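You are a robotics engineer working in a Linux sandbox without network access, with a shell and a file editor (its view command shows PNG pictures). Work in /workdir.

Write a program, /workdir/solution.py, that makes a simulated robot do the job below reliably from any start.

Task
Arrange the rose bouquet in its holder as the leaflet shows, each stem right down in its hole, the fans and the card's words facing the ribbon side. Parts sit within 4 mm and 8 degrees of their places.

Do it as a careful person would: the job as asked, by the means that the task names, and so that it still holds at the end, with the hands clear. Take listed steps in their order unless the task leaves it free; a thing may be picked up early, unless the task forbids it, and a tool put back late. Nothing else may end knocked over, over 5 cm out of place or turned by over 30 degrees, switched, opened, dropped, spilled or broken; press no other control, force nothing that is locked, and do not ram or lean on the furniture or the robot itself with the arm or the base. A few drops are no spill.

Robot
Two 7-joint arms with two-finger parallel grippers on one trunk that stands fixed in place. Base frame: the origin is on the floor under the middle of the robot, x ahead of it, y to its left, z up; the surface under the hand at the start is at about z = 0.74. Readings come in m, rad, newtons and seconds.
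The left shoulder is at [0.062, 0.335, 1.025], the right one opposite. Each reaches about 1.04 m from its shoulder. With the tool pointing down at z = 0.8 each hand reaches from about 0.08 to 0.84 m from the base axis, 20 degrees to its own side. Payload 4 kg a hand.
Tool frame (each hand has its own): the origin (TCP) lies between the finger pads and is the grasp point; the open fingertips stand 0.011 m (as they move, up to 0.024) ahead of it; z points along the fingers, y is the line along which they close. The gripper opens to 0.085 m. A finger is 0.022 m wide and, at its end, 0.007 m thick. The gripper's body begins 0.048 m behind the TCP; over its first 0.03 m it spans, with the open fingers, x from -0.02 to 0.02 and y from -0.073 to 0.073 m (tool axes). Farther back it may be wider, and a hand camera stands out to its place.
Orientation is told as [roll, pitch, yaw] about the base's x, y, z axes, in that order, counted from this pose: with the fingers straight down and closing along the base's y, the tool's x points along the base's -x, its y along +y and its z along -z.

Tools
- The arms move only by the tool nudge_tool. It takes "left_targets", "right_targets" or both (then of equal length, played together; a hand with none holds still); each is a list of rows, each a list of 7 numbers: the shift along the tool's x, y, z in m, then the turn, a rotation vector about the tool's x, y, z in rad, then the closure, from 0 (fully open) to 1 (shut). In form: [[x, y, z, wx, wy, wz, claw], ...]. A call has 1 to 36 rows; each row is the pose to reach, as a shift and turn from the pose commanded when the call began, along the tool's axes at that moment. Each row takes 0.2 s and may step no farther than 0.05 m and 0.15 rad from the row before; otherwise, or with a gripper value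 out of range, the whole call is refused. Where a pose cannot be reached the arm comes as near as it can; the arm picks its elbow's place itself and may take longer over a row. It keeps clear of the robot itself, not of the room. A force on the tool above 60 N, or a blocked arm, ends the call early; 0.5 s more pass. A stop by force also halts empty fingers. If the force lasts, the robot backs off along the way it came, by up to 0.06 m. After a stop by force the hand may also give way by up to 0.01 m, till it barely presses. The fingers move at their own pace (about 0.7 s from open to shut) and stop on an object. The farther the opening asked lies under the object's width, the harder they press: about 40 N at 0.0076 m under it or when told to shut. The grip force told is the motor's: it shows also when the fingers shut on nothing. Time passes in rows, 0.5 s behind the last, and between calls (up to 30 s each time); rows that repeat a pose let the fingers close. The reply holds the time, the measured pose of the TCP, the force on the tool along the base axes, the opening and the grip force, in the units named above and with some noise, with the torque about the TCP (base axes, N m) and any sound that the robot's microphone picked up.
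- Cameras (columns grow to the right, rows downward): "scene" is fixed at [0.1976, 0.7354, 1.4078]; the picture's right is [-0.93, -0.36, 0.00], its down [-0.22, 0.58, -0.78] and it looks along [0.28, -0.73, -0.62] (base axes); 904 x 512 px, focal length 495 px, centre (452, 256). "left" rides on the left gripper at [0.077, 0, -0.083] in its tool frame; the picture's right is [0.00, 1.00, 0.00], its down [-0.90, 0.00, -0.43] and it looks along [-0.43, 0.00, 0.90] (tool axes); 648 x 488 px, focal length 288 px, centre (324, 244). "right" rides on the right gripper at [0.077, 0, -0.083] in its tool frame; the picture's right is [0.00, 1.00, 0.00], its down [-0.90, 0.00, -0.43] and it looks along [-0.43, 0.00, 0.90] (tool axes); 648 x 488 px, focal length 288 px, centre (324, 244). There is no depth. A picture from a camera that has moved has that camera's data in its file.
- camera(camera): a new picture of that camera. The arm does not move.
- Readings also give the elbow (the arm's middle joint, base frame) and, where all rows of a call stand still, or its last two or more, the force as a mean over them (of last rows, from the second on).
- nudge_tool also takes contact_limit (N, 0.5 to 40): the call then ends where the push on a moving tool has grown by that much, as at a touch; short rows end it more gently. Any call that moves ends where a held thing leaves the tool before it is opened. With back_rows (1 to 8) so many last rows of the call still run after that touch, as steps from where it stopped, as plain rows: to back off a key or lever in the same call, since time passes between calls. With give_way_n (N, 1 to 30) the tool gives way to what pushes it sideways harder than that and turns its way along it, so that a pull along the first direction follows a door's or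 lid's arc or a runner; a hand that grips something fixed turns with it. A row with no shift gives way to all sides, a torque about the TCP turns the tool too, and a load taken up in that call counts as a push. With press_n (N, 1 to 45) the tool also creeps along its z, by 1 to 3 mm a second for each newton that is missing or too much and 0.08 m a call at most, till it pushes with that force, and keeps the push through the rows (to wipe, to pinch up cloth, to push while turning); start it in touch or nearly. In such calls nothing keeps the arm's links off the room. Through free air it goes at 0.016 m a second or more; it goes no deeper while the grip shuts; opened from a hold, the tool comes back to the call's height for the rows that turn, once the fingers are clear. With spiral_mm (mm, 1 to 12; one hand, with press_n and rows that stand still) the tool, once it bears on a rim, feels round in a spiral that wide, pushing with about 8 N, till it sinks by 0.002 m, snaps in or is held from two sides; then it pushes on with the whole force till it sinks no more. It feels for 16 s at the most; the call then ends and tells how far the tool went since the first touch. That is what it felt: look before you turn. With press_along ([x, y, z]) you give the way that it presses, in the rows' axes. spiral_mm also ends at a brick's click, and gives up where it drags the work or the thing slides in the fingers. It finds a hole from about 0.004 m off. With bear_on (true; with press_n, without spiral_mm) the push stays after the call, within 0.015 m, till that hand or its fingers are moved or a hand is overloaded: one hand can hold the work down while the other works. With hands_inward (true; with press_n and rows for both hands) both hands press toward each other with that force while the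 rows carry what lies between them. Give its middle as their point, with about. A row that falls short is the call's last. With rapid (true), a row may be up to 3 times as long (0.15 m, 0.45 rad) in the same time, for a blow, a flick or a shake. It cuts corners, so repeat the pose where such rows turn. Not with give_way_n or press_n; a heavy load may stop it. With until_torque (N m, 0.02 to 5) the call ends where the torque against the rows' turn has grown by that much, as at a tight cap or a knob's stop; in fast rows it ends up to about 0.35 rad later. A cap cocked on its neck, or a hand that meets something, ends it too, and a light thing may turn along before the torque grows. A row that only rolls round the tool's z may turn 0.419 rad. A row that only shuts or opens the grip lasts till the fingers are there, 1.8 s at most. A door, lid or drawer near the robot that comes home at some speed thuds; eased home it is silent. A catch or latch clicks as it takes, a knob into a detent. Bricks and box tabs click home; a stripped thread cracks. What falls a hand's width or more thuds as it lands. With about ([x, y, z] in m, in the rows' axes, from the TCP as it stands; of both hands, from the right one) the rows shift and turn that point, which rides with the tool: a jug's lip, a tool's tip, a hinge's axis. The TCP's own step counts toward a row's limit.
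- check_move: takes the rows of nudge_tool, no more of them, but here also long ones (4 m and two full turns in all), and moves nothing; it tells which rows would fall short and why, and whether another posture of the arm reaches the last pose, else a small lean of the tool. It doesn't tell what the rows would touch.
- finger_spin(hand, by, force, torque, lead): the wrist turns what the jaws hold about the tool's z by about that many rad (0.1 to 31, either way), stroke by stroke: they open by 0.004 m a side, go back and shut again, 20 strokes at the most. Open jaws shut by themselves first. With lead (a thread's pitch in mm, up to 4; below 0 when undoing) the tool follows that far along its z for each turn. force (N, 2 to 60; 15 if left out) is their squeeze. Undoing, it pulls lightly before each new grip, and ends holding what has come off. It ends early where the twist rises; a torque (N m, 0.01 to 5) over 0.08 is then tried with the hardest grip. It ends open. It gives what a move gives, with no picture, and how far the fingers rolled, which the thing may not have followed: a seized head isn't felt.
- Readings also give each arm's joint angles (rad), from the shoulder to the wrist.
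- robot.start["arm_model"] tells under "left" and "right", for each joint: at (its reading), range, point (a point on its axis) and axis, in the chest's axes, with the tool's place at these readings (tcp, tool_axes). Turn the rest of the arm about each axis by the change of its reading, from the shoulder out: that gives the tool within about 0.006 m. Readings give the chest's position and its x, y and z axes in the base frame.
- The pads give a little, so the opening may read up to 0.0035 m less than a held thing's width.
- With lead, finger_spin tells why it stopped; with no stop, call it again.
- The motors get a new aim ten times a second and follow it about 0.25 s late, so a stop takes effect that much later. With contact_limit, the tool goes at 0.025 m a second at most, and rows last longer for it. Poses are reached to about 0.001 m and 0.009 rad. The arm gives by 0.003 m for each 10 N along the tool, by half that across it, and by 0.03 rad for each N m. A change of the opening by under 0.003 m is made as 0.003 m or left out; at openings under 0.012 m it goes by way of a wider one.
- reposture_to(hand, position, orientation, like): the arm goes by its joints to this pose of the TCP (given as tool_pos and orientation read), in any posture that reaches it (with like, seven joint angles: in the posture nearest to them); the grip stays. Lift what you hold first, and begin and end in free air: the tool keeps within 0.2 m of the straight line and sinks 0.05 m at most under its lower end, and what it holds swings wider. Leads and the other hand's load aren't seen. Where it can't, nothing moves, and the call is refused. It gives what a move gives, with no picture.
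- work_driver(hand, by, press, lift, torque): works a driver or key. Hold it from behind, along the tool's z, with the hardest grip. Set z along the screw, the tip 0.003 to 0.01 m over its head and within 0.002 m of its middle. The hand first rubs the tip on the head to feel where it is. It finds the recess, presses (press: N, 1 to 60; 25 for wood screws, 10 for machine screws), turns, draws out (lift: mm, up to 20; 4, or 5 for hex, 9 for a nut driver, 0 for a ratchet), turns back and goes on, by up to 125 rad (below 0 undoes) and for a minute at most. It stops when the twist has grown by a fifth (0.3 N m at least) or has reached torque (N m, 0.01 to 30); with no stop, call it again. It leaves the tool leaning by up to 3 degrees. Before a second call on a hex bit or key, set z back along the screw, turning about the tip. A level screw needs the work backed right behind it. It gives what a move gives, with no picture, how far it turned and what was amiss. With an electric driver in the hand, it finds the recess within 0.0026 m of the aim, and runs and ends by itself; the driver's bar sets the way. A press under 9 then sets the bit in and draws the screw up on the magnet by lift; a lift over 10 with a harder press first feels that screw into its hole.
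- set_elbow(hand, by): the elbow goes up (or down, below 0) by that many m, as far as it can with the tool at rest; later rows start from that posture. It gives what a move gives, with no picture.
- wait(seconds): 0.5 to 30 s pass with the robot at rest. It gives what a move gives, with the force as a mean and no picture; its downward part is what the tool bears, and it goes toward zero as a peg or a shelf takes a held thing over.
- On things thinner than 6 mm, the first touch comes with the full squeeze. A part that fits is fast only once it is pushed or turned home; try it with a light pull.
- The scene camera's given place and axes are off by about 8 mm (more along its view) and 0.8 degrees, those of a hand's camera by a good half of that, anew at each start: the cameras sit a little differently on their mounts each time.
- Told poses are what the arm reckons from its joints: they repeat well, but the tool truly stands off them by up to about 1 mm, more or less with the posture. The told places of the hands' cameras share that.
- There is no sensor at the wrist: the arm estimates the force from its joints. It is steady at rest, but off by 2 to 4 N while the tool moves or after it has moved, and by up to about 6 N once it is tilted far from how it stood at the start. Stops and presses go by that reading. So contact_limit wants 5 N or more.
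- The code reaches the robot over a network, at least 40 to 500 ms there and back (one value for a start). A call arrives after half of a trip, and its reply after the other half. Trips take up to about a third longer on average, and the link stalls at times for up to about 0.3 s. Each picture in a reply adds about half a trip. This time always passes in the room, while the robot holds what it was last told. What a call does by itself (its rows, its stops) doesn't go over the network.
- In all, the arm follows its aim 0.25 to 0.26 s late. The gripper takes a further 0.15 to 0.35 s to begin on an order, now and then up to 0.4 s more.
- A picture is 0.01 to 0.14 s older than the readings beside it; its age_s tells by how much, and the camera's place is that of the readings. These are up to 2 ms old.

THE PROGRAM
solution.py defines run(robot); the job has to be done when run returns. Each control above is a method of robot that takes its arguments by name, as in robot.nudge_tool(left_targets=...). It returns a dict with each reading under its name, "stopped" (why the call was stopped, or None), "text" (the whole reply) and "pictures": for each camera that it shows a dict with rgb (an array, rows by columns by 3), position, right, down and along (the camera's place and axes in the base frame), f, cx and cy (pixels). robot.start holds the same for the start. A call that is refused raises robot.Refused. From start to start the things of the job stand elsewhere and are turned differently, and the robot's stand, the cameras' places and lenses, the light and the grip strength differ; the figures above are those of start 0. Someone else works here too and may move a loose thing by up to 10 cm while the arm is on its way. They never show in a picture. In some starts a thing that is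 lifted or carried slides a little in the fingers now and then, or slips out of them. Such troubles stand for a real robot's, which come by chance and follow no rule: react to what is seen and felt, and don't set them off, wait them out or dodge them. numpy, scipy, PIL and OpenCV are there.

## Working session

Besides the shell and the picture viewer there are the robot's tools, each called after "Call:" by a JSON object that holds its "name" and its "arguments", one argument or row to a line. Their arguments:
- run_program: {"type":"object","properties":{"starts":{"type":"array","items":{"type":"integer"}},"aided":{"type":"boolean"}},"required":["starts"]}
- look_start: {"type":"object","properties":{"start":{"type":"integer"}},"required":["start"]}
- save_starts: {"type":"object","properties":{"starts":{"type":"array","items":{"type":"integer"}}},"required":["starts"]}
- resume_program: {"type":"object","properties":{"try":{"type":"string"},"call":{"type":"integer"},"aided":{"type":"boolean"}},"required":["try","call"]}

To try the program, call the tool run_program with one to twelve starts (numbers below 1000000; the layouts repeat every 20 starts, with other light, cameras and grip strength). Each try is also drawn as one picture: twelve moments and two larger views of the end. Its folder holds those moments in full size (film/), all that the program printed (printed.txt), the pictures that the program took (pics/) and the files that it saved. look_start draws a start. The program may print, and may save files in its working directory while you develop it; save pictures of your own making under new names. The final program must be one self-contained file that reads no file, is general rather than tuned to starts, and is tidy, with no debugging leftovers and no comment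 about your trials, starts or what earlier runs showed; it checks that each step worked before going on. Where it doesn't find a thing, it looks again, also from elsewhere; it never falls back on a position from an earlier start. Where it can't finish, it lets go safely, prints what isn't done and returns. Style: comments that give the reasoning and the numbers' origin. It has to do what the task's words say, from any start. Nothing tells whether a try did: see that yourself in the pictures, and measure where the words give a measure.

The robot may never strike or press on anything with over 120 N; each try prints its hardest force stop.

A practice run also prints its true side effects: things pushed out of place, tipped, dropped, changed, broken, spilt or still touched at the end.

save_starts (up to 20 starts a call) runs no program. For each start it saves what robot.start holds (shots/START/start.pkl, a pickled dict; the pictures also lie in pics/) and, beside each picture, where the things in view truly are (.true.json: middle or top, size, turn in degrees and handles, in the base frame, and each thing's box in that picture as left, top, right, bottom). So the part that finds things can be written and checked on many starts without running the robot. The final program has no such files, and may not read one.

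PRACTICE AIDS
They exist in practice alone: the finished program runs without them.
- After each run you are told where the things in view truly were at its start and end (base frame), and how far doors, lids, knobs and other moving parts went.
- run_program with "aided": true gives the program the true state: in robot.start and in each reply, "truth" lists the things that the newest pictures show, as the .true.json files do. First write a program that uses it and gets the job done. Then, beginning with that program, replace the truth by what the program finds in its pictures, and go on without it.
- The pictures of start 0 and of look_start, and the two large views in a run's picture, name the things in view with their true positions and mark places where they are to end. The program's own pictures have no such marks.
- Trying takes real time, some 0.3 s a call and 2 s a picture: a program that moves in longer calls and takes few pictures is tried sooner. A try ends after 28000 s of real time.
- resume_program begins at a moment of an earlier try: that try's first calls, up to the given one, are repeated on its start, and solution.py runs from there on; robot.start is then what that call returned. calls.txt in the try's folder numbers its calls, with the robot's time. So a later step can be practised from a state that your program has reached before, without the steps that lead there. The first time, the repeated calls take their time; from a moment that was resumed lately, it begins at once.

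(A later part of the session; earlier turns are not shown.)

```bash
cd /workdir && cat src/b_view.py src/c_arm.py
```

```text
# ----------------------------------------------------------------------------------------------
# Pictures
# ----------------------------------------------------------------------------------------------

class View:
    """A picture of a hand's camera, with the means to get from its pixels to the room and back."""

    def __init__(self, picture, arm, robot_parts):
        self.rgb, self.arm, self.robot_parts = picture["rgb"], arm, robot_parts
        self.told = pose(picture["position"], frame(picture["along"], picture["right"]))
        self.focal = float(picture["f"])
        self.middle = np.array([picture["cx"], picture["cy"]]) - 0.5    # pixel centres are whole numbers

    @property
    def place(self):
        return self.told @ self.arm.mount

    @property
    def eye(self):
        return self.place[:3, 3]

    def project(self, points):
        place, middle = self.place.astype(points.dtype), self.middle.astype(points.dtype)
        local = (points - place[:3, 3]) @ place[:3, :3]
        return local[..., :2] * (self.focal / np.maximum(local[..., 2:], 1e-3)) + middle

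    def shows(self, points):
        return (np.abs(self.project(points) - self.middle) < self.middle).all(-1)

    def sees(self, point, solids):
        return self.shows(point) and not any(solid.hides(self.eye, point) for solid in self.robot_parts + solids)

    def rays(self, pixels):
        flat = (np.asarray(pixels, float) - self.middle) / self.focal
        return unit(np.concatenate([flat, np.ones_like(flat[..., :1])], -1) @ self.place[:3, :3].T)

    def on_level(self, pixels, height):
        rays = self.rays(pixels)
        return self.eye + rays * (height - self.eye[2]) / np.minimum(rays[..., 2:], -1e-3)


# Where the hand can show in its own picture, at any opening (column, row).
OWN_HAND = np.array([[0, 350], [130, 330], [180, 283], [470, 283], [520, 330], [648, 350], [648, 488], [0, 488]])


def landmarks(view):
    """Marked points of a picture: their sight lines in the camera's frame, and their descriptions.

    They are sought in the picture as it would look from straight above, where level surfaces look
    the same in all views.
    """
    size, spacing = 640, 0.0011
    middle = view.on_level(view.middle - [0, 90], 0.76)
    corner = middle - np.array([1, 1, 0]) * size * spacing / 2
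    grid = np.dstack([*np.meshgrid(np.arange(size), np.arange(size)), np.zeros((size, size))])
    pixels = view.project(corner + grid * spacing).astype(np.float32)
    free = cv2.fillPoly(np.full(view.rgb.shape[:2], 255, np.uint8), [OWN_HAND], 0)
    free = cv2.erode(cv2.remap(free, pixels, None, cv2.INTER_NEAREST), np.ones((11, 11)))
    grey = cv2.remap(cv2.cvtColor(view.rgb, cv2.COLOR_RGB2GRAY), pixels, None, cv2.INTER_CUBIC)
    grey = (np.sqrt(grey / 255) * 255).astype(np.uint8)      # brings out what lies in the shade
    sift = cv2.SIFT_create(1500, contrastThreshold=0.012, enable_precise_upscale=True)
    spots = {spot.pt: cv2.KeyPoint(*spot.pt, spot.size, 0, 0, spot.octave) for spot in sift.detect(grey, free)}
    spots, descriptions = sift.compute(grey, list(spots.values()))
    if len(spots) < 3:
        return np.zeros((0, 3)), np.zeros((0, 128), np.float32)
    points = corner + np.array([(*spot.pt, 0) for spot in spots]) * spacing
    local = carry(inverse(view.place), points)
    return local / local[:, 2:], np.sqrt(descriptions / np.maximum(descriptions.sum(1, keepdims=True), 1))


def calibrate(arm, views):
    """Finds how the camera sits on the hand, which is told only to within some mm and half a degree.

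    The mount is the one that makes the two sight lines meet for each point that shows in two
    pictures. The pictures must differ in roll and in tilt.
    """
    marks, told, focal = [landmarks(view) for view in views], np.array([view.told for view in views]), views[0].focal
    pairs = []
    for i, k in itertools.combinations(range(len(views)), 2):
        if min(len(marks[i][0]), len(marks[k][0])) < 3:
            continue
        a, b = marks[i][0] @ told[i, :3, :3].T, marks[k][0] @ told[k, :3, :3].T
        miss = unit(np.cross(told[i, :3, 3] - told[k, :3, 3], a)) @ b.T
        gaps = np.sqrt(np.maximum(2 - 2 * marks[i][1] @ marks[k][1].T, 0))
        gaps[np.abs(miss) * focal > 15] = 2                  # the mount's error can't be more than that
        best, second = np.partition(gaps, 1, 1)[:, :2].T
        pairs += [(i, k, marks[i][0][n], marks[k][0][np.argmin(gaps[n])])
                  for n in np.flatnonzero((best < 0.7 * second) & (best < 0.45))]
    if len(pairs) < 100:
        raise Setback(f"too few points to calibrate the {arm.side} camera")
    first, second, first_rays, second_rays = map(np.array, zip(*pairs))

    def misses(mount):
        places = told @ pose(mount[:3], turn(mount[3:]))
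        a = np.einsum("nij,nj->ni", places[first, :3, :3], first_rays)
        b = np.einsum("nij,nj->ni", places[second, :3, :3], second_rays)
        base = places[first, :3, 3] - places[second, :3, 3]
        across_a, across_b = np.cross(base, a), np.cross(base, b)
        pixels = focal * (a * across_b).sum(1) / np.hypot(length(across_a), length(across_b) + 1e-9)
        return np.r_[pixels, mount / 0.02]                   # the last terms hold what the pictures leave open

    mount = np.zeros(6)
    for pixels in (4, 1, 0.35):
        mount = least_squares(misses, mount, loss="cauchy", f_scale=pixels, x_scale=0.01).x
    arm.mount = pose(mount[:3], turn(mount[3:]))


# ----------------------------------------------------------------------------------------------
# The robot: its shape, its kinematics and its moves
# ----------------------------------------------------------------------------------------------

FULL_OPENING = 0.0853
TOOL_AT_REST = np.diag([-1.0, 1.0, -1.0])          # the tool's axes at roll = pitch = yaw = 0
CAMERA_PLACE = np.array([0.077, 0.0, -0.083])      # in the tool frame, as the manual gives it
ROW_SHIFT, ROW_TURN, MOST_ROWS = 0.048, 0.145, 36  # just under what nudge_tool allows


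class Setback(Exception):
    """A step did not work; the job looks again and has another go."""


def fingertip(opening):
    """How far the fingertips stand ahead of the TCP: they swing forward as they close."""
    return np.interp(opening, [0.017, 0.051, 0.068, FULL_OPENING], [0.0245, 0.021, 0.017, 0.011])


def finger_solids(opening):
    """Both fingers in the tool frame: a thin end, the thicker rest of the pad, and the knuckle."""
    tip, inner = fingertip(opening), opening / 2
    return [Solid.box((-wide, wide), (side * inner, side * (inner + thick)), (tip - back, tip - front))
            for side in (-1, 1)
            for wide, thick, front, back in ((0.011, 0.007, 0, 0.007), (0.011, 0.013, 0.007, 0.039),
                                             (0.018, 0.034, 0.039, 0.065))]


# The rest of the hand in the tool frame, measured in pictures that the other hand took of it.
HAND_SOLIDS = [
    Solid.box((-0.020, 0.020), (-0.074, 0.074), (-0.085, -0.046)),    # palm and finger links
    Solid.rod(0.040, -0.15, -0.075),                                   # motor housing
    Solid.box((-0.057, -0.03), (-0.018, 0.018), (-0.120, -0.081)),    # connector
    Solid.box((0.03, 0.100), (-0.022, 0.022), (-0.118, -0.080)),      # camera on its bracket
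    Solid.box((0.03, 0.082), (-0.046, 0.046), (-0.168, -0.138)),      # module on the wrist
    Solid.rod(0.048, -0.33, -0.15),                                    # wrist
]
HAND_SKINS = [solid.skin(0.02 if solid.half[2] > 0.05 else 0.013) for solid in HAND_SOLIDS]
LINK_RADIUS = 0.055
JOINT_LEVERS = np.array([0.7, 0.7, 0.5, 0.6, 0.4, 0.4, 0.12])   # how far the hand moves per rad, at most


def finger_skins(opening):
    return [solid.skin(0.005 if solid.half[0] < 0.015 else 0.01) for solid in finger_solids(opening)]


class Arm:
    """One arm. `readings` is shared by both arms and always holds the newest reply."""

    def __init__(self, robot, side, readings):
        self.robot, self.side, self.readings = robot, side, readings
        model = robot.start["arm_model"][side]
        chest = pose(robot.start["chest position"], np.transpose(robot.start["chest axes"]))
        self.model_angles = np.array(model["at"])
        self.lowest, self.highest = np.transpose(model["range"])
        self.joint_points = carry(chest, model["point"])
        self.joint_axes = unit(model["axis"] @ chest[:3, :3].T)
        self.model_tool = chest @ pose(model["tcp"], frame(model["tool_axes"][2], model["tool_axes"][0]))
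        self.shoulder = self.joint_points[1]
        self.opening = self.width          # the opening that is asked of the fingers
        self.mount = np.eye(4)             # how the camera truly sits, against what is told
        self.cast = np.zeros(2, np.float32)   # and its colour cast
        self.load = None                   # the thing in the fingers
        self.grip = None                   # the way it was gripped
        self.hold = None                   # and its pose in the tool frame

    # ---- readings

    def read(self, name):
        return np.array(self.readings[f"{self.side}_{name}"], float)

    @property
    def tool(self):
        axes = Rotation.from_euler("xyz", self.read("orientation")).as_matrix() @ TOOL_AT_REST
        return pose(self.read("tool_pos"), axes)

    @property
    def angles(self):
        return self.read("joint angles")

    @property
    def width(self):
        return float(self.read("gripper_width"))

    # ---- kinematics

    def forward(self, angles):
        """Tool poses, joint points and joint axes for rows of joint angles."""
        angles = np.atleast_2d(angles)
        turns = turn((angles - self.model_angles)[..., None] * self.joint_axes)
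        axes, shift = np.tile(np.eye(3), (len(angles), 1, 1)), np.zeros((len(angles), 3))
        points, directions = np.empty((2, len(angles), 7, 3))
        for i in range(7):
            points[:, i], directions[:, i] = axes @ self.joint_points[i] + shift, axes @ self.joint_axes[i]
            axes = axes @ turns[:, i]
            shift = points[:, i] - axes @ self.joint_points[i]
        return pose(shift, axes) @ self.model_tool, points, directions

    def converge(self, goals, seeds, steps=24):
        """Joint angles near the seeds that reach the goals, and whether they do.

        The spare joint keeps the elbow up and the joints off their stops. The last joint is left
        free and wrapped afterwards, since it can be wound either way round.
        """
        angles = np.array(np.broadcast_to(seeds, (len(goals), 7)))
        low, high = self.lowest + 0.1, self.highest - 0.1
        for step in range(steps + 1):
            tools, points, directions = self.forward(angles)
            twist = turn_vector(goals[:, :3, :3] @ tools[:, :3, :3].transpose(0, 2, 1))
            error = np.hstack([goals[:, :3, 3] - tools[:, :3, 3], 0.3 * twist])
            if step == steps:
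                break
            swing = np.cross(directions, tools[:, None, :3, 3] - points)
            rates = np.concatenate([swing, 0.3 * directions], 2)
            ease = 0.5 * (np.maximum(low + 0.3 - angles, 0) - np.maximum(angles - high + 0.3, 0))
            ease[:, 2], ease[:, 6] = -0.3 * angles[:, 2], 0
            ease *= step < steps - 6
            rest = error - np.einsum("nji,nj->ni", rates, ease)
            normal = rates.transpose(0, 2, 1) @ rates + 1e-4 * np.eye(6)
            change = (rates @ np.linalg.solve(normal, rest[..., None]))[..., 0] + ease
            angles += change * np.minimum(1, 0.5 / (np.abs(change).max(1, keepdims=True) + 1e-9))
            angles[:, :6] = np.clip(angles[:, :6], low[:6], high[:6])
        angles[:, 6] = (angles[:, 6] + np.pi) % (2 * np.pi) - np.pi
        # An elbow that is all but straight leaves no reach in hand for corrections.
        sound = (np.abs(angles[:, [2, 4, 6]]) < [0.8, 2.1, 2.8]).all(1) & (angles[:, 3] > 0.4)
        return angles, sound & (length(error) < 0.001)

    def solve(self, goals):
        """The handiest elbow-up posture for each tool pose, and whether there is one."""
        wrists = np.array([[0, 1.3], [1.3, 1.3], [-1.3, 1.3], [0, -0.8]])
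        seeds = np.tile([0, 0.6, 0, 1.4, 0, 0, 0], (len(goals), len(wrists), 1))
        seeds[..., 4:6] = wrists
        way = carry(goals, -0.31 * Z) - self.shoulder
        seeds[..., 0] = np.sign(self.joint_axes[0, 2]) * np.arctan2(way[:, 1], way[:, 0])[:, None]
        angles, reached = self.converge(np.repeat(goals, len(wrists), 0), seeds.reshape(-1, 7))
        angles, reached = angles.reshape(seeds.shape), reached.reshape(seeds.shape[:2])
        best = np.argmin(np.abs(angles[..., 4]) + 1.5 * (angles[..., 5] < 0) + 100 * ~reached, 1)
        rows = np.arange(len(goals))
        return angles[rows, best], reached[rows, best]

    def link_points(self, angles):
        """Points along the middle of the upper arm's outer half and of the forearm."""
        points = self.forward(angles)[1]
        shares = np.linspace(0, 1, 7)[:, None]
        return np.concatenate([points[:, i, None] + shares * (points[:, k, None] - points[:, i, None])
                               for i, k in ((2, 3), (3, 5))], 1)

    def skin(self):
        """Points on the hand and on what it holds, in the tool frame."""
        load = [solid.skin(0.01) for solid in self.load.solids(self.hold)] if self.load else []
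        return np.vstack(HAND_SKINS + finger_skins(self.width) + load)

    def room(self, angles, solids):
        """The clearance between the solids and the arm with its load, for rows of joint angles."""
        hand = clearance(carry(self.forward(angles)[0], self.skin()), solids)
        return np.minimum(hand, clearance(self.link_points(angles), solids, 0.05 + LINK_RADIUS) - LINK_RADIUS)

    def route(self, goal, solids):
        """Postures that lead to the goal clear of the solids, or None.

        If the direct way is barred, either end is tried raised: the shoulder leans back, with the
        elbow or the wrist making up for the tilt.
        """
        start = self.angles
        lifts = [np.array([0, -size, 0, size * share, 0, size * (1 - share), 0])
                 for size, share in ((0, 0), (0.15, 0), (0.3, 1), (0.3, 0), (0.5, 0.5), (0.55, 0), (0.8, 0.6))]
        at_start, at_goal = self.room(np.array([start, goal]), solids) - 0.003
        for first, last in sorted(itertools.product(lifts, lifts), key=lambda pair: -pair[0][1] - pair[1][1]):
            corners = np.clip([start, start + first, goal + last, goal], self.lowest + 0.1, self.highest - 0.1)
            way = np.vstack([start] + [np.linspace(a, b, int(np.abs((b - a) * JOINT_LEVERS).max() / 0.02) + 2)[1:]
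                                       for a, b in zip(corners, corners[1:])])
            gone = np.cumsum(np.r_[0, length(np.diff(self.forward(way)[0][:, :3, 3], axis=0))])
            need = np.minimum(0.025, np.minimum(at_start + 0.2 * gone, at_goal + 0.2 * (gone[-1] - gone)))
            if all((self.room(way[k::4], solids) >= need[k::4]).all() for k in range(min(4, len(way)))):
                return way
        return None

    def solids(self):
        """The arm as it stands, for the other arm to keep clear of."""
        tool, points = self.tool, self.forward(self.angles)[1][0]
        parts = [solid.at(tool) for solid in HAND_SOLIDS + finger_solids(self.width)]
        parts += [Solid.rod(LINK_RADIUS, points[i], points[k]) for i, k in ((1, 3), (3, 5))]
        parts += [Solid(pose(points[i]), [LINK_RADIUS] * 3, True) for i in (3, 5)]
        return parts + (self.load.solids(tool @ self.hold) if self.load else [])

    # ---- moves

    def call(self, name, **arguments):
        """Makes a call, keeps its readings and returns why it was stopped, if it was."""
        try:
            self.readings.update(getattr(self.robot, name)(**arguments))
        except self.robot.Refused as refusal:
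            raise Setback(f"the {self.side} arm refused a move: {refusal}") from refusal
        if "left the tool" in (self.readings["stopped"] or ""):
            raise Setback("a part slipped out of the fingers")
        return self.readings["stopped"]

    def rows(self, tools):
        steps = inverse(self.tool) @ tools
        claw = np.full(len(steps), np.clip(1 - self.opening / FULL_OPENING, 0, 1))
        return np.column_stack([steps[:, :3, 3], turn_vector(steps[:, :3, :3]), claw]).tolist()

    def nudge(self, tools, **options):
        return self.call("nudge_tool", **{f"{self.side}_targets": self.rows(tools)}, **options)

    def glide(self, goal, stride=ROW_SHIFT, **options):
        """Moves the tool straight to a pose near by. Returns why it was stopped, if it was."""
        step = inverse(self.tool) @ goal
        count = max(length(step[:3, 3]) / stride, length(turn_vector(step[:3, :3])) / ROW_TURN)
        count = int(min(count + 1, MOST_ROWS - 1))
        return self.nudge(between(self.tool, goal, np.minimum(np.arange(1, count + 2) / count, 1)), **options)

    def set_opening(self, opening):
        self.opening = min(opening, FULL_OPENING)
        return self.nudge(np.array([self.tool] * 3))

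    def holds_something(self):
        """Empty fingers shut to nothing. The reading is noisy by 0.5 mm, and the card only 2 mm thick."""
        for _ in range(3):
            if self.width > 0.0012:
                return True
            self.call("wait", seconds=0.5)
        return False

    def follow(self, postures):
        """Takes the tool along the way that the joints would take it through these postures."""
        tools = self.forward(postures)[0]
        steps = inverse(tools[:-1]) @ tools[1:]
        turns = length(turn_vector(steps[:, :3, :3]))
        effort = np.cumsum(np.r_[0, np.maximum(length(steps[:, :3, 3]) / ROW_SHIFT, turns / ROW_TURN) + 1e-9])
        marks = np.linspace(0, effort[-1], int(effort[-1] * 1.1) + 2)[1:]
        way = np.column_stack([np.interp(marks, effort, column) for column in postures.T])
        while len(way):
            tools = self.forward(way[:MOST_ROWS - 1])[0]
            # Rows are rotation vectors from the call's first pose. Far from it they step wider
            # than the tool turns, and a new call has to begin.
            rows = np.vstack([np.zeros(7), self.rows(tools)])
            fits = (length(np.diff(rows[:, 3:6], axis=0)) < 0.149) & (length(rows[1:, 3:6]) < 2.6)
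            count = max(1, int(np.argmin(np.r_[fits, False])))
            check = self.robot.check_move(**{f"{self.side}_targets": self.rows(tools[:count])})
            if check.get(f"{self.side} hand would fall short"):
                stopped = self.reposture(way[count - 1])
            else:
                stopped = self.nudge(tools[list(range(count)) + [count - 1] * (count == len(way))])
                # In rows the arm picks its own elbow; plans hold only for the posture they chose.
                if not stopped and np.abs(self.angles - way[count - 1]).max() > 0.6:
                    stopped = self.reposture(way[count - 1])
            if stopped:
                raise Setback(f"the {self.side} arm was stopped on its way: {stopped}")
            way = way[count:]

    def reposture(self, angles):
        goal = self.forward(angles)[0][0]
        orientation = Rotation.from_matrix(goal[:3, :3] @ TOOL_AT_REST).as_euler("xyz")
        return self.call("reposture_to", hand=self.side, position=goal[:3, 3].tolist(),
                         orientation=orientation.tolist(), like=np.asarray(angles).tolist())
```

```bash
cd /workdir && cat src/d_things.py
```

```text
# ----------------------------------------------------------------------------------------------
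# The things of the job. Their sizes were measured in close pictures from the hands' cameras.
# ----------------------------------------------------------------------------------------------

TABLE, BOARD = 0.740, 0.748          # the table's top, and that of the boards that the parts come on


def sphere(count):
    """Directions spread evenly over all sides."""
    steps = np.arange(count) + 0.5
    return heading(steps * np.pi * (3 - np.sqrt(5)), np.arcsin(1 - 2 * steps / count)).T


def lattice(x, y, z):
    return np.stack(np.meshgrid(x, y, z, indexing="ij"), -1).reshape(-1, 3)


def sleeve(radius, low, high, rings, around=6):
    """Points that wind round the z axis."""
    angles = np.arange(rings * around) * (2 * np.pi / around + 0.1)
    return np.column_stack([radius * np.cos(angles), radius * np.sin(angles), np.linspace(low, high, len(angles))])


def outline(corners, spacing):
    """Points along the closed line through these corners."""
    corners = np.asarray(corners, float)
    return np.vstack([np.linspace(a, b, int(length(b - a) / spacing) + 1, endpoint=False)
                      for a, b in zip(corners, np.roll(corners, -1, 0))])


@dataclass(eq=False)
class Grip:
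    """A way to hold a part."""
    place: np.ndarray      # the tool's pose in the part's frame
    width: float           # the part's width there
    cost: float
    final: bool            # whether the part can be set into the holder with it

    @property
    def opening(self):
        """5 mm to spare on each side covers the error of a close look."""
        return max(self.width + 0.010, 0.016)

    @property
    def release(self):
        """Fingers that let go are centred on the part and need less room."""
        return max(self.width + 0.006, 0.013)


def grips(height, width, slants, reaches, final, flips=(0,), cost=0.0):
    """Grips across the part's y at a point of its z. The tool comes from above, slanted about that y
    by so many degrees, and the fingertips reach so far past the point; the first reach is the best."""
    found = []
    for slant, (rank, reach), flip in itertools.product(slants, enumerate(reaches), flips):
        axes = turn(flip * Z) @ turn(slant * DEG * Y) @ TOOL_AT_REST
        place = pose(height * Z + axes[:, 2] * (reach - fingertip(width)), axes)
        found.append(Grip(place, width, cost + 0.4 * rank + final * abs(slant) / 50, final))
    return found


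def both_ways(*slants):
    return sorted({sign * slant for slant in slants for sign in (-1, 1)})


@dataclass(eq=False)
class Kind:
    """A sort of thing, in its own frame."""
    name: str
    solids: list           # the room that it takes
    marks: list            # its looks, as (colour, weight, points); a weight below zero: not that colour
    colours: set           # all the colours that it may show
    middle: np.ndarray     # the point that a fit turns it about
    telling: int = None    # so many of the first marks tell whether it is there
    grips: list = ()
    turns: tuple = (0,)    # the turns about its z that leave it the same
    size: float = 0.0      # its length along z
    bare: float = 0.0      # how much of that is bare stem
    lying: np.ndarray = None   # its pose when it lies on a level surface


@dataclass(eq=False)
class Thing:
    kind: Kind
    place: np.ndarray
    score: float = 1.0     # how well the last pictures of it agreed, from -1 to 1
    standing: bool = False  # whether its stem is in a hole
    laid: int = 0          # how often the robot has laid it down

    @property
    def middle(self):
        return carry(self.place, self.kind.middle)

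    @property
    def axis(self):
        return self.place[:3, 2]

    def solids(self, place=None):
        return [solid.at(self.place if place is None else place) for solid in self.kind.solids]


# Whatever has a stem has its origin at the stem's tip and its z along the stem. The card and the
# fans face along their -y.
ALL_ROUND = tuple(np.arange(24) * 15 * DEG)
STEM = 0.0047


def rose(colour):
    head = np.vstack([sleeve(radius, s, s, 1, 9) @ turn(100 * s * Z) for s, radius in
                      ((0.080, 0.011), (0.086, 0.0155), (0.093, 0.0175), (0.100, 0.018), (0.106, 0.0145), (0.094, 0.007))])
    return Kind(f"{colour} rose",
                [Solid.rod(0.0025, 0, 0.047), Solid.rod(0.015, 0.047, 0.076), Solid.rod(0.0205, 0.076, 0.108)],
                [(colour, 1, head), ("green", 1, sleeve(0, 0.004, 0.05, 3)), ("green", 0.5, sleeve(0.006, 0.054, 0.070, 2))],
                {colour, "green", "sage"}, 0.094 * Z, telling=1, turns=ALL_ROUND, size=0.108, bare=0.045,
                lying=pose(0.0025 * Z, turn(77 * DEG * Y)),
                grips=grips(0.094, 0.041, both_ways(0, 15, 30, 40, 50, 60), (0.014, 0.009, 0.004), True)
                + grips(0.094, 0.041, both_ways(75, 90, 110, 130), (0.012, 0.007), False)
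                + grips(0.030, STEM, both_ways(90, 103), (0.006, 0.004), False, cost=0.5)
                + grips(0.022, STEM, both_ways(60, 77, 120, 135, 150), (0.005, 0.001), False, cost=0.5))


RED, PINK, WHITE = ROSES = rose("red"), rose("pink"), rose("white")

EUCALYPTUS = Kind("eucalyptus sprig", [Solid.rod(0.0025, 0, 0.064), Solid.rod(0.015, 0.064, 0.158)],
                  [("green", 1, sleeve(0, 0.04, 0.153, 6)), ("green", 0.5, sleeve(0, 0.003, 0.04, 2)),
                   ("sage", 1, sleeve(0.005, 0.066, 0.154, 8)), ("green", -0.3, sleeve(0.011, 0.005, 0.055, 3)),
                   ("green", -0.2, np.outer([-0.010, -0.007, -0.004, 0.163, 0.166, 0.169], Z))],
                  {"green", "sage"}, 0.110 * Z, telling=1, turns=ALL_ROUND, size=0.158, bare=0.064,
                  lying=pose(0.015 * Z, turn(90 * DEG * Y)),
                  grips=grips(0.144, 0.029, both_ways(0, 15, 30, 40, 50, 60), (0.011, 0.005, 0.001), True)
                  + [grip for height in (0.085, 0.11, 0.14) for grip in grips(height, 0.029, both_ways(65, 90, 115), (0.008, 0.004), False)]
                  + [grip for height in (0.02, 0.038) for grip in grips(height, STEM, both_ways(65, 90, 115), (0.005,), False, cost=0.5)])

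CARD_PLATE = [[x, 0, z] for x, z in ((-0.025, 0.123), (0.025, 0.123), (0.025, 0.157), (-0.025, 0.157))]
CARD = Kind("card", [Solid.rod(0.0025, 0, 0.12), Solid.box((-0.028, 0.028), (-0.002, 0.002), (0.12, 0.16))],
            [("white", 1, outline(CARD_PLATE, 0.005)), ("gold", 0.5, sleeve(0, 0.025, 0.115, 3))],
            {"white", "gold", "pink", "crimson"}, 0.14 * Z, telling=1, size=0.160, bare=0.12,
            grips=grips(0.147, 0.002, both_ways(0, 15, 30, 45, 60), (0.011,), True, (0, np.pi)))


def fan_points(radii, angles):
    """Points on the fan's leaf, which spreads from 43 mm up its stick."""
    radii, angles = (grid.ravel() for grid in np.meshgrid(radii, np.multiply(angles, DEG)))
    return np.column_stack([radii * np.sin(angles), 0 * radii, 0.043 + radii * np.cos(angles)])


FAN = Kind("fan", [Solid.rod(0.0025, 0, 0.05)] + [Solid.box((-half, half), (-0.004, 0.004), z) for half, z in
                                                  ((0.018, (0.043, 0.085)), (0.038, (0.085, 0.13)), (0.060, (0.13, 0.19)))],
           [("crimson", 1, fan_points(np.linspace(0.015, 0.13, 8), [-20, -10, 0, 10, 20])),
            ("gold", 0.7, fan_points([0.143], np.linspace(-22, 22, 15)))],
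           {"crimson", "gold", "red", "pink"}, 0.13 * Z, telling=1, size=0.190, bare=0.043,
           grips=grips(0.176, 0.004, both_ways(0, 15, 30, 45), (0.011,), True, (0, np.pi)))


def strip(name, height):
    """A foam strip: its origin is in the middle of its top, its x along it. The fingers take only its
    top 14 mm, since the strip in the next bay is no more than 20 mm lower."""
    top = outline([[-0.102, -0.02, 0], [0.102, -0.02, 0], [0.102, 0.02, 0], [-0.102, 0.02, 0]], 0.012)
    central = [grip for slant in both_ways(0, 15, 30) for grip in
               grips(0, 0.044, [slant], np.array([0.014, 0.011]) - abs(slant) * 0.00015, True)]
    return Kind(name, [Solid.box((-0.104, 0.104), (-0.022, 0.022), (-height, 0))],
                [("green", 1, np.vstack([top, top - (height - 0.002) * Z]))], {"green", "sage"}, 0 * Z,
                turns=(0, np.pi), size=height,
                grips=[replace(grip, place=shifted(grip.place, along * X), cost=grip.cost + 20 * abs(along))
                       for grip in central for along in both_ways(0, 0.02, 0.04, 0.06)])


LOW, MEDIUM, TALL = STRIPS = strip("low strip", 0.044), strip("medium strip", 0.064), strip("tall strip", 0.084)
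STRIP_HOLES = {LOW: [-0.052, 0, 0.052], MEDIUM: [-0.078, -0.026, 0.026, 0.078], TALL: [-0.090, -0.046, 0, 0.046, 0.090]}

# The holder's origin is on the table under its middle; the ribbon is on its -y side. Its sides
# slope up from the low front to the high back, behind which the fans' sockets stand.
HOLDER_FLOOR = 0.006
BAYS = {LOW: -0.057, MEDIUM: -0.008, TALL: 0.041}
STRIP_DEPTHS = {LOW: 0.037, MEDIUM: 0.050, TALL: 0.064}      # how far the rim rises beside each bay
SOCKETS = np.array([[-0.066, 0.075, 0.070], [0.066, 0.075, 0.070]])


def holder_rim(out, down=0.0):
    """Points this far outside the inner edge of the holder's gold rim."""
    x, front, back = 0.1045 + out, -0.0792 - out, 0.0632 + out
    return outline([[-x, front, 0.0305], [x, front, 0.0305], [x, back, 0.0685], [-x, back, 0.0685]], 0.012) - down * Z


HOLDER = Kind("holder",
              [Solid.box((-0.1085, 0.1085), y, (0, top)) for y, top in (((-0.088, -0.079), 0.032), ((0.063, 0.068), 0.070))]
              + [Solid.box((side * 0.1045, side * 0.1085), y, (0, top)) for side in (-1, 1) for y, top in
                 (((-0.080, -0.033), 0.043), ((-0.033, 0.016), 0.056), ((0.016, 0.064), 0.069))]
              + [Solid.rod(0.008, socket * [1, 1, 0.3], socket) for socket in SOCKETS]
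              + [Solid.box((-0.1085, 0.1085), (-0.08, 0.064), (0, HOLDER_FLOOR))],
              [("crimson", 1, holder_rim(-0.0014)), ("crimson", -1, holder_rim(0.0014)), ("gold", 0.4, holder_rim(0.0018)),
               ("crimson", 0.4, holder_rim(-0.003, 0.012)), ("crimson", -0.3, holder_rim(0.008, -0.003)),
               ("gold", 0.1, np.vstack([sleeve(0.0055, 0, 0, 1) + socket for socket in SOCKETS]))],
              {"crimson", "gold", "red", "pink", "white"}, 0.04 * Z)

# The rack's origin is on the table under its middle; its four rails run along its y. The stems
# go through the rails and stand on the board.
RAIL_X = np.array([-0.11625, -0.03875, 0.03875, 0.11625])
RACK_HOLES = lattice(RAIL_X, [-0.078, 0, 0.078], BOARD - TABLE)
RACK = Kind("rack", [Solid.box((x - 0.012, x + 0.012), (-0.09, 0.09), (0, 0.030)) for x in RAIL_X]
            + [Solid.box((-0.145, 0.145), (-0.112, 0.112), (0, BOARD - TABLE))],
            [("pine", 1, lattice(np.add.outer(RAIL_X, [-0.009, 0.009]).ravel(), np.linspace(-0.087, 0.087, 9), 0.030)),
             ("pine", -1, lattice(np.linspace(-0.0775, 0.0775, 3), np.linspace(-0.1, 0.1, 7), 0.008)),
             ("pine", -0.5, lattice(np.linspace(-0.135, 0.135, 10), [-0.106, 0.106], 0.008))], set(), 0 * Z)

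# The block that a fan stands in at first, in that fan's frame.
FAN_STAND = Solid.box((-0.016, 0.016), (-0.016, 0.016), (-0.008, 0.029))

# The leaflet's origin is in the middle of its lower edge; it leans back along its x by 30 degrees.
LEAFLET_FACE = pose(axes=turn(30 * DEG * Y))
LEAFLET = Kind("leaflet", [Solid.box((0, 0.004), (-0.212, 0.212), (0, 0.307)).at(LEAFLET_FACE),
                           Solid.box((0, 0.197), (-0.212, 0.212), (0, 0.004))],
               [("wood", sign, carry(LEAFLET_FACE, points)) for sign, gap in ((-1, -0.004), (1, 0.005)) for points in
                (lattice(0, np.linspace(-0.2, 0.2, 20), 0) - gap * np.array([0.5, 0, 0.9]),
                 lattice(0, [-0.21 - gap, 0.21 + gap], np.linspace(0.005, 0.15, 10)))],
               {"white", "green", "sage", "red", "pink", "crimson", "gold"}, 0 * Z)

# The table's origin is its near right corner. Walls stand behind it and on its right.
TABLE_DEPTH, TABLE_WIDTH = 0.825, 1.55
TABLE_TOP = Kind("table", [Solid.box((0, TABLE_DEPTH), (0, TABLE_WIDTH), (-0.2, 0)),
                           Solid.box((TABLE_DEPTH, 1.5), (-1, 2), (-0.2, 2)), Solid.box((-1, 1.5), (-1, -0.1), (-0.2, 2))],
                 [("wood", np.sign(inside), points) for inside in (0.008, -0.008) for points in
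                  (lattice(inside, np.linspace(0.05, 1.2, 20), 0), lattice(np.linspace(0.05, 0.6, 20), inside, 0))],
                 set(), 0.6 * Y)


# ----------------------------------------------------------------------------------------------
# The leaflet's arrangement
# ----------------------------------------------------------------------------------------------

@dataclass(eq=False)
class Slot:
    """The place of one part in the holder."""
    step: int
    name: str
    kind: Kind
    mouth: np.ndarray      # in the holder's frame: a hole's mouth, or the middle of a strip's top
    depth: float = 0.0     # of the hole
    foam: "Slot" = None    # the slot of the strip that the hole is in
    part: Thing = None


FOAM_DEPTH, SOCKET_DEPTH = 0.030, 0.030


def arrangement():
    """The slots in the leaflet's order. Within its step for the back row the roses come first: the
    hand could not reach down to them beside the taller sprigs."""
    tops = {kind: np.array([0, BAYS[kind], HOLDER_FLOOR + kind.size]) for kind in STRIPS}
    slots = [Slot(step, kind.name, kind, tops[kind]) for step, kind in enumerate(STRIPS)]
    rows = {LOW: ("front", [(3, PINK), (3, WHITE), (3, PINK)]),
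            MEDIUM: ("middle", [(4, RED), (4, WHITE), (4, WHITE), (4, RED)]),
            TALL: ("back", [(6, EUCALYPTUS), (5, RED), (7, CARD), (5, RED), (6, EUCALYPTUS)])}
    for foam, (row, parts) in rows.items():
        for number, (x, (step, kind)) in enumerate(zip(STRIP_HOLES[foam], parts), 1):
            slots.append(Slot(step, f"{kind.name} in hole {number} of the {row} row", kind, tops[foam] + x * X,
                              FOAM_DEPTH, slots[STRIPS.index(foam)]))
    slots += [Slot(8, f"fan in socket {number}", FAN, socket, SOCKET_DEPTH) for number, socket in enumerate(SOCKETS, 1)]
    return sorted(slots, key=lambda slot: slot.step)
```

```bash
cd /workdir && cat src/e_survey.py
```

```text
# ----------------------------------------------------------------------------------------------
# Finding the things in a set of pictures
# ----------------------------------------------------------------------------------------------

WOOD_TINT = np.array([0.18, -0.28])      # the table's log(red / green) and log(blue / green) in white light
NEUTRAL = 128                            # evidence is kept in bytes, from 0 (against) to 255 (for)
SURE = 0.35                              # things that are there score 0.5 and more, look-alikes under 0.2
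STEM_AXES = np.array([frame(way) for way in sphere(1500)])      # 5 degrees apart


def ramp(values, zero, one):
    return np.clip((values - zero) / (one - zero), 0, 1)


def tints(view):
    """log(red / green), log(blue / green) and the brightness: the first two don't change in a shadow."""
    light = cv2.GaussianBlur(view.rgb.astype(np.float32), (0, 0), 0.7) + 4
    red, green, blue = cv2.split(np.log(light))
    return red - green - view.arm.cast[0], blue - green - view.arm.cast[1], light.max(2)


def balance(arm, views):
    """Finds the camera's colour cast from the table, which fills most of each picture."""
    arm.cast, found = np.zeros(2, np.float32), []
    for view in views:
        red, blue, bright = (part[:280] for part in tints(view))
        wood = (red > 0.05) & (red < 0.45) & (blue < -0.13) & (blue > -0.7) & (bright > 100) & (bright < 245)
        if wood.sum() > 5000:
            found.append([np.median(red[wood]), np.median(blue[wood])])
    if found:
        arm.cast = (np.median(found, 0) - WOOD_TINT).astype(np.float32)


def cover(view, solids, margin):
    """The pixels that the solids cover, and a margin round them."""
    mask, to_camera = np.zeros(view.rgb.shape[:2], np.uint8), inverse(view.place)
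    for solid in solids:
        points = solid.skin(max(solid.half.min() * 0.7, solid.half.max() / 6) if solid.is_round else 0.06)
        points = points[carry(to_camera, points)[:, 2] > 0.02]
        if len(points) > 2:
            cv2.fillConvexPoly(mask, cv2.convexHull(np.round(view.project(points)).astype(np.int32)), 1)
    return cv2.dilate(mask, np.ones((2 * margin + 1,) * 2, np.uint8)) > 0


def colour_evidence(view):
    """For each colour a map of what each pixel says about a thing of that colour being in line with it.

    Bare wood speaks against it. Another colour does so only weakly, since that may be a thing in front.
    """
    red, blue, bright = tints(view)
    lit = ramp(bright, 14, 30)
    pale = ramp(np.abs(red - 0.03), 0.13, 0.08) * ramp(blue, -0.19, -0.11) * ramp(bright, 30, 50)
    green = ramp(red, 0.06, -0.16) * ramp(blue, -0.1, -0.2) * lit
    shares = {
        "green": green,
        "sage": green * ramp(blue, -0.52, -0.36),
        "red": ramp(red, 0.8, 1.4) * lit,
        "crimson": ramp(red, 0.3, 0.5) * ramp(blue, -0.4, -0.25) * lit,
        "pink": ramp(blue - 0.15 * red, -0.12, 0) * ramp(red, 0.06, 0.16) * ramp(red, 1.1, 0.8) * ramp(bright, 35, 55),
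        "white": pale,
        "gold": ramp(blue + red, -0.22, -0.5) * ramp(red, -0.08, 0.02) * lit,
    }
    wood = ramp(red, 0, 0.1) * ramp(red, 0.55, 0.4) * ramp(blue, -0.1, -0.17) * ramp(bright, 25, 45)
    against = np.maximum(wood, 0.3)
    maps = {colour: share - (1 - share) * against for colour, share in shares.items()}
    maps["wood"] = 2 * ramp(blue - red, -0.26, -0.36) * wood - np.maximum(wood, ramp(blue - red, -0.36, -0.26))
    pine = np.log(bright) - 2 * blue             # the rails are lighter and yellower than their board
    maps["pine"] = wood * np.clip(3 * (pine - cv2.blur(pine * wood, (45, 45)) / (cv2.blur(wood, (45, 45)) + 1e-3)), -1, 1)
    hidden = cover(view, view.robot_parts, 7)
    return {colour: (NEUTRAL + 127 * layer * ~hidden).astype(np.uint8) for colour, layer in maps.items()}


def change_evidence(views):
    """For pictures from a camera that stood still: maps of what is in one of them and not in most others."""
    logs = np.log(np.array([cv2.GaussianBlur(view.rgb, (0, 0), 0.6) for view in views], np.float32) + 12)
    changes = logs - np.median(logs, 0)
    changes -= np.median(changes[:, ::8, ::8], (1, 2), keepdims=True)      # the exposure may differ
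    return [{"change": (255 * ramp(length(change), 0.1, 0.45)).astype(np.uint8)} for change in changes]


class Survey:
    """Pictures of one state of the table. A thing is where its marks meet their colours in all of them."""

    def __init__(self, views, maps=None):
        self.views = views
        self.maps = maps or [colour_evidence(view) for view in views]
        self.blurred = {}
        self.random = np.random.default_rng(0)

    def of(self, thing, solids):
        """The part of the survey that has a free sight of the thing past these solids."""
        chosen = [n for n, view in enumerate(self.views) if view.sees(thing.middle, solids)
                  and (thing.kind not in (CARD, FAN) or abs(unit(view.eye - thing.middle) @ thing.place[:3, 1]) > 0.15)]
        return Survey([self.views[n] for n in chosen], [self.maps[n] for n in chosen])

    def confine(self, table):
        """Leaves only what is seen against the table: walls and floor are as pale as a white rose."""
        top = Solid.box((0.004, TABLE_DEPTH - 0.01), (0.01, TABLE_WIDTH - 0.01), (0, 0.001)).at(table.place)
        self.blurred = {}
        for view, maps in zip(self.views, self.maps):
            beyond = ~cover(view, [top], 0)
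            for layer in maps.values():
                layer[beyond] = NEUTRAL

    def explain(self, solids, colours, margin=2, hides_wood=False):
        """Takes what a known thing shows out of the evidence, so that nothing else is built on it."""
        self.blurred = {}
        for view, maps in zip(self.views, self.maps):
            mask = np.flatnonzero(cover(view, solids, margin))
            for colour, layer in maps.items():
                part = layer.ravel()[mask]
                known = NEUTRAL if colour in colours else np.maximum(part, NEUTRAL)
                layer.ravel()[mask] = known if hides_wood else np.where(part < 50, part, known)

    def sample(self, colour, blur, points, lowest=0):
        """The evidence at the points (two leading axes), from -1 to 1, for each view that has them in it."""
        points, votes = points.astype(np.float32), [np.full(points.shape[:2], NEUTRAL, np.uint8)]
        probes = points.reshape(-1, 3)[::points.size // 300 + 1]
        for number, view in enumerate(self.views):
            if view.shows(probes).any():
                key = number, colour, blur, lowest
                if key not in self.blurred:
                    self.blurred[key] = cv2.GaussianBlur(np.maximum(self.maps[number][colour], lowest), (0, 0), blur)
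                votes.append(cv2.remap(self.blurred[key], view.project(points), None, cv2.INTER_LINEAR, borderValue=NEUTRAL))
        return (np.array(votes, np.float32) - NEUTRAL) / 127

    def rate(self, marks, blur, places):
        """How well each pose suits a thing with these marks: the sum of the views' votes."""
        total = sum(abs(weight) for _, weight, _ in marks)
        return np.concatenate([sum(weight * self.sample(colour, blur, carry(part, points)).mean(2).sum(0)
                                   for colour, weight, points in marks)
                               for part in np.array_split(places, len(places) // 1500 + 1)]) / total

    def agreement(self, marks, place):
        """How far the pixels that say anything about the thing are for it, from -1 to 1."""
        votes = [(weight, self.sample(colour, 0.3, carry(place[None], points))) for colour, weight, points in marks]
        said = sum(abs(weight) * (np.abs(vote).mean((1, 2)).sum() + 0.3) for weight, vote in votes)
        return float(sum(weight * vote.mean((1, 2)).sum() for weight, vote in votes) / said)

    def refine(self, kind, place, shift, twist, marks=None, about=None):
        """Climbs from a pose to the best one near by. `shift` and `twist` are the first steps along
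        and about the base's axes; a zero keeps that freedom fixed."""
        marks, about = marks or kind.marks, kind.middle if about is None else about
        spread = np.diag(np.r_[np.ones(3) * shift, np.ones(3) * twist])
        for blur in [2.5] * 4 + [1] * 7:
            steps = self.random.normal(size=(100, 6)) @ spread
            steps[0] = 0
            pivot = carry(place, about)
            places = pose(pivot + steps[:, :3], turn(steps[:, 3:])) @ shifted(place, -pivot)
            best = steps[np.argsort(self.rate(marks, blur, places))[-12:]]
            step = best.mean(0)
            place = pose(pivot + step[:3], turn(step[3:])) @ shifted(place, -pivot)
            sizes, ways = np.linalg.eigh(0.35 * spread.T @ spread + 0.65 * best.T @ best / len(best))
            spread = (ways * np.sqrt(np.maximum(sizes, 0))).T
        return Thing(kind, place, self.agreement(marks[:kind.telling], place))

    def best_of(self, fits, marks=None):
        if not fits:
            return None
        return fits[np.argmax(self.rate(marks or fits[0].kind.marks, 1, np.array([fit.place for fit in fits])))]

    def peaks(self, colour, heights, blur, apart, count):
        """The points within the arms' reach where most pictures agree on a colour. Votes against
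        count little here: they would drown thin things."""
        points = lattice(np.arange(0.2, 0.88, 0.007), np.arange(-0.8, 0.72, 0.007), heights)
        strength = np.concatenate([self.sample(colour, blur, part[None], 90).sum(0)[0]
                                   for part in np.array_split(points, len(points) // 20000 + 1)])
        points, strength, found = points[strength > 0], strength[strength > 0], []
        while len(points) and len(found) < count:
            found.append(points[np.argmax(strength)])
            keep = length(points - found[-1]) > apart
            points, strength = points[keep], strength[keep]
        return np.reshape(found, (-1, 3))

    def find_level(self, kind, spots, yaws, blur):
        """The best fit of a thing that stands level, from a search over these spots and turns."""
        if not len(spots):
            return None
        places = pose(spots[:, None], turn(np.outer(yaws, Z))).reshape(-1, 4, 4)
        coarse = [(colour, weight, points[::len(points) // 20 + 1]) for colour, weight, points in kind.marks]
        ratings, fits = self.rate(coarse, blur, places), []
        for _ in range(4):
            best = places[np.argmax(ratings)]
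            fits.append(self.refine(kind, best, [0.006, 0.006, 0], [0, 0, 0.05]))
            ratings[(length(places[:, :3, 3] - best[:3, 3]) < 0.03) & (places[:, :3, 0] @ best[:3, 0] > 0.9)] = -np.inf
        return self.best_of(fits)

    def stood(self, thing, holes):
        """The thing fitted anew with its tip in the hole under it, or None if it can't be standing in one."""
        gaps = length(holes + thing.kind.middle - thing.middle)
        if gaps.min() > 0.022:
            return None
        place = pose(holes[np.argmin(gaps)], frame(Z, thing.place[:3, 0]))
        return replace(self.refine(thing.kind, place, 0, [0.03, 0.03, 0.05], about=0 * Z), standing=True)

    def directions(self, thing, marks, heads=()):
        """Poses of a flower round its middle, and their ratings. Its stem can't run into the table
        or through one of the other heads."""
        places = pose(thing.middle - STEM_AXES @ thing.kind.middle, STEM_AXES)
        ratings = self.rate(marks, 1.5, places) - 20 * (places[:, 2, 3] < TABLE - 0.006)
        for head in heads:
            ratings -= 5 * (length(carry(places, np.outer([0.02, 0.04, 0.06], Z)) - head).min(1) < 0.016)
        return places, ratings

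    def slide(self, thing):
        """The best pose along the thing's own axis, with either end first."""
        flips = [thing.place, thing.place @ pose(thing.kind.size * Z, turn(np.pi * X))]
        places = np.vstack([flip @ pose(np.outer(np.arange(-0.09, 0.09, 0.003), Z)) for flip in flips])
        return places[np.argmax(self.rate(thing.kind.marks, 1.5, places))]

    def refit(self, thing, heads=()):
        """A part that is known roughly, fitted anew."""
        kind = thing.kind
        if thing.standing:
            return self.stood(replace(thing, place=pose(thing.place[:3, 3], frame(Z, thing.place[:3, 0]))), thing.place[None, :3, 3])
        fits = [self.refine(kind, thing.place, 0.003, 0.04)]
        if kind in ROSES:
            places, ratings = self.directions(fits[0], kind.marks[1:], heads)
            fits.append(self.refine(kind, places[np.argmax(ratings)], 0.001, 0.03))
        elif kind is EUCALYPTUS:
            fits.append(self.refine(kind, self.slide(fits[0]), 0.002, 0.02))
        return self.best_of(fits)

    # ---- the single things; each finder returns its best guess, and the score tells how good it is

    def find_table(self):
        spots = lattice(np.arange(0.1, 0.42, 0.01), np.arange(-1, -0.55, 0.01), TABLE)
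        return self.find_level(TABLE_TOP, spots, np.arange(-6, 7, 2) * DEG, 4)

    def find_leaflet(self):
        spots = lattice(np.arange(0.45, 0.9, 0.012), np.arange(-0.3, 0.3, 0.03), TABLE)
        return self.find_level(LEAFLET, spots, np.arange(-40, 41, 4) * DEG, 4)

    def find_rack(self):
        spots = lattice(np.arange(0.3, 0.7, 0.009), np.arange(-0.52, -0.05, 0.02), TABLE)
        return self.find_level(RACK, spots, np.arange(-24, 25, 4) * DEG, 3)

    def find_holder(self):
        spots = self.peaks("crimson", TABLE + 0.02, 22, 0.03, 10)
        spots = (spots[:, None] * [1, 1, 0] + lattice([-0.01, 0.01], [-0.01, 0.01], TABLE)).reshape(-1, 3)
        return self.find_level(HOLDER, spots, np.arange(0, 360, 6) * DEG, 4)

    def find_card(self, holes):
        places = pose(holes[:, None], turn(np.outer(np.arange(-180, 0, 8) * DEG, Z)))
        ratings = np.array([self.rate(CARD.marks, 3, row) for row in places])
        return self.best_of([self.stood(Thing(CARD, places[n, np.argmax(ratings[n])]), holes)
                             for n in np.argsort(ratings.max(1))[-5:]])

    def find_fan(self):
        """Both sides of a fan look alike; the one toward the robot is taken as its front."""
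        spots = self.peaks("crimson", BOARD + FAN.middle[2], 3, 0.009, 200)
        found = self.find_level(FAN, spots - FAN.middle, np.arange(-180, 0, 10) * DEG, 2.5)
        return found and replace(self.refine(FAN, found.place, [0.002, 0.002, 0], 0.03), standing=True)

    def find_heads(self, kind, count, holes):
        """Rose heads of a colour. Each one is taken out of the evidence before the next is sought."""
        colour = kind.marks[0][0]
        ball = [(colour, 1, sphere(40) * 0.0165 + kind.middle), (colour, 0.3, sphere(8) * 0.007 + kind.middle)]
        spots = self.peaks(colour, np.arange(0.758, 0.92, 0.009), 5, 0.014, 12 * count)
        places, heads = pose(spots - kind.middle), []
        for _ in range(min(count, len(spots))):
            best = places[np.argsort(self.rate(ball, 1, places))[-2:]]
            head = self.best_of([self.refine(kind, place, 0.004, 0, ball) for place in best], ball)
            if head.score > SURE and head.middle[2] > TABLE + 0.008:
                heads.append(self.stood(head, holes) or head)
                # Where the light is strong, a pink head looks white.
                self.explain([Solid.rod(0.0195, 0.078, 0.110).at(head.place)], {colour, "white"}, 0)
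        return heads

    def find_stems(self, heads):
        """Gives each head its stem. The clearest stem is settled first and is then no other's."""
        roses, middles = [], np.array([head.middle for head in heads])
        while heads:
            guesses = [self.directions(head, head.kind.marks[1:], middles[length(middles - head.middle) > 0]) for head in heads]
            best = int(np.argmax([ratings.max() for _, ratings in guesses]))
            head, (places, ratings) = heads[best], guesses[best]
            roses.append(replace(head, place=self.refine(head.kind, places[np.argmax(ratings)], 0, 0.03, head.kind.marks[1:]).place))
            self.explain(roses[-1].solids()[:2], {"green", "sage"}, 0)
            heads = heads[:best] + heads[best + 1:]
        return roses

    def find_sprig(self, holes):
        fits = []
        for spot in self.peaks("sage", np.arange(0.755, 0.95, 0.009), 3, 0.025, 4):
            places, ratings = self.directions(Thing(EUCALYPTUS, pose(spot - EUCALYPTUS.middle)), EUCALYPTUS.marks)
            fits.append(self.refit(Thing(EUCALYPTUS, places[np.argmax(ratings)])))
        found = self.best_of(fits)
        if found and abs(found.axis[2]) > 0.95:       # it can be upright only in a hole
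            return self.stood(Thing(EUCALYPTUS, pose([*found.middle[:2], BOARD])), holes) or found
        return found

    def find_strip(self, kind, holes):
        """A strip by its row of holes, whose spacing tells it from the others."""
        own, best, found = np.outer(STRIP_HOLES[kind], X), 1.5, None
        for (a, b), (first, second) in itertools.product(itertools.combinations(holes, 2), itertools.combinations(own, 2)):
            if abs(length(second - first) - length(b - a)) < 0.002:
                along = unit(b - a)
                place = pose(a - along * first[0], frame(Z - along * along[2], along))
                gaps = length(carry(place, own)[:, None] - holes).min(1)
                # A part of a longer row has holes where this strip would have none.
                on_it = (np.abs(carry(inverse(place), holes)) < [0.1, 0.005, 0.005]).all(1).sum()
                merit = np.sum(np.maximum(1 - (gaps / 0.004) ** 2, 0)) - (on_it - np.sum(gaps < 0.004))
                score = self.agreement(kind.marks, place)
                merit += 3 * score - 2 - 30 * max(abs(place[2, 3] - kind.size - BOARD) - 0.01, 0)
                if merit > best:
                    best, found = merit, Thing(kind, place, score)
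        return found

    def words_in_front(self, card):
        """Above zero if the card's words are on the side that this pose takes for its front, below
        zero if they are on the other. They vary the brightness by a tenth and more; its back is blank."""
        points, vote = carry(card, lattice(np.linspace(-0.018, 0.018, 24), 0, np.linspace(0.129, 0.151, 14))), 0
        for view in self.views:
            facing = unit(points.mean(0) - view.eye) @ card[:3, 1]
            if abs(facing) > 0.25 and view.sees(points.mean(0), []):
                grey = cv2.remap(view.rgb[..., 1], view.project(points[None].astype(np.float32)), None, cv2.INTER_LINEAR)
                vote += facing * np.clip(grey.std() / (grey.mean() + 1) - 0.05, -0.04, 0.04)
        return vote

    def find_held(self, kind, hold, grip):
        """The pose of a held part from its bare stem, in maps of change. It can only have pivoted in the grip."""
        seen = min(kind.bare - 0.006, 0.08)
        marks = [("change", 1, sleeve(0, 0.005, seen, 6)), ("change", -0.6, sleeve(0.006, 0.002, seen - 0.005, 6)),
                 ("change", 0.2, sleeve(0, 0.001, 0.006, 1)), ("change", -0.2, sleeve(0, -0.006, -0.001, 1))]
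        pivot = (grip.place[2, 3] + grip.place[2, 2] * 0.01) * Z
        twists = turn(lattice(np.arange(-12, 13, 1.5), np.arange(-45, 46, 1.5), 0) * DEG)
        places = pose(carry(hold, pivot), twists) @ shifted(hold, -carry(hold, pivot))
        best = places[np.argmax(self.rate(marks[:2], 2, places))]
        slides = best @ pose(np.outer(np.arange(-0.02, 0.02, 0.002), Z))
        best = slides[np.argmax(self.rate(marks, 1, slides))]
        for shift, twist in ((0.0015, 0.03), (0.0005, 0.01)):
            best = self.refine(kind, best, shift, twist, marks, seen / 2 * Z).place
        # The stem tells nothing of the turn about itself; the pads set that.
        place = pose(best[:3, 3], frame(best[:3, 2], hold[:3, 0]))
        return Thing(kind, place, self.agreement(marks[:1], place))

    def holes(self):
        """The places of the dark dots on green that three or more pictures agree on."""
        rays = []
        for view, maps in zip(self.views, self.maps):
            dots = dark_dots(view)
            round_about = cv2.blur(maps["green"], (13, 13))[dots[:, 1].astype(int), dots[:, 0].astype(int)]
            rays.append(view.rays(dots[round_about > 200]))
        eyes, guesses = np.array([view.eye for view in self.views]), [np.zeros((0, 3))]
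        for i, k in itertools.combinations(range(len(eyes)), 2):
            a, b = np.repeat(rays[i], len(rays[k]), 0), np.tile(rays[k], (len(rays[i]), 1))
            normal = np.cross(a, b)
            reach = (np.cross(eyes[k] - eyes[i], b) * normal).sum(1) / np.maximum(length(normal), 0.01) ** 2
            points = eyes[i] + a * reach[:, None]
            meet = (np.abs(unit(normal) @ (eyes[k] - eyes[i])) < 0.002) & (length(normal) > 0.2)
            guesses.append(points[meet & (points[:, 2] > TABLE) & (points[:, 2] < 0.9)])
        guesses, found = np.vstack(guesses), []
        while len(guesses):
            misses = [np.c_[length(np.cross((guesses - eye)[:, None], ways)), np.ones(len(guesses))]
                      for eye, ways in zip(eyes, rays)]
            support = np.maximum(1 - (np.array([miss.min(1) for miss in misses]) / 0.0025) ** 2, 0)
            best = np.argmax(support.sum(0))
            if support[:, best].sum() < 2.3:
                break
            seen = [(n, np.argmin(misses[n][best])) for n in np.flatnonzero(support[:, best])]
            found.append(meeting_point([eyes[n] for n, _ in seen], [rays[n][m] for n, m in seen]))
            for n, m in seen:
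                rays[n] = np.delete(rays[n], m, 0)
            guesses = guesses[support.sum(0) >= 2.3]
        return np.reshape(found, (-1, 3))


def meeting_point(eyes, rays):
    """The point nearest to all these sight lines."""
    across = np.eye(3) - np.einsum("ni,nj->nij", rays, rays)
    return np.linalg.lstsq(across.sum(0), np.einsum("nij,nj->i", across, eyes), rcond=None)[0]


def dark_dots(view):
    """The centres of small dark spots that are lighter on all sides: holes, 2 to 5 pixels in radius."""
    grey = view.rgb[..., 1].astype(np.float32) + 4
    core = cv2.GaussianBlur(grey, (0, 0), 1.2)
    ground = cv2.morphologyEx(cv2.GaussianBlur(grey, (0, 0), 0.8), cv2.MORPH_CLOSE,
                              cv2.getStructuringElement(cv2.MORPH_ELLIPSE, (15, 15)))
    depth = 1 - core / ground
    labels, _ = ndimage.label(depth > 0.5 * np.maximum(cv2.dilate(depth, np.ones((9, 9))), 0.3))
    dots = []
    for number, (rows, columns) in enumerate(ndimage.find_objects(labels), 1):
        inside = min(rows.start, columns.start) > 3 and rows.stop < len(grey) - 3 and columns.stop < grey.shape[1] - 3
        high, wide = rows.stop - rows.start, columns.stop - columns.start
        if not inside or min(high, wide) < 2 or max(high, wide) > min(14, 2.5 * min(high, wide)):
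            continue
        window = np.s_[rows.start - 2:rows.stop + 2, columns.start - 2:columns.stop + 2]
        peak = depth[window][labels[window] == number].max()
        if peak > 0.25 and np.isin(labels[window], (0, number)).all():
            row, column = ndimage.center_of_mass(np.maximum(depth[window] - 0.3 * peak, 0))
            dots.append([columns.start - 2 + column, rows.start - 2 + row])
    return np.reshape(dots, (-1, 2))
```

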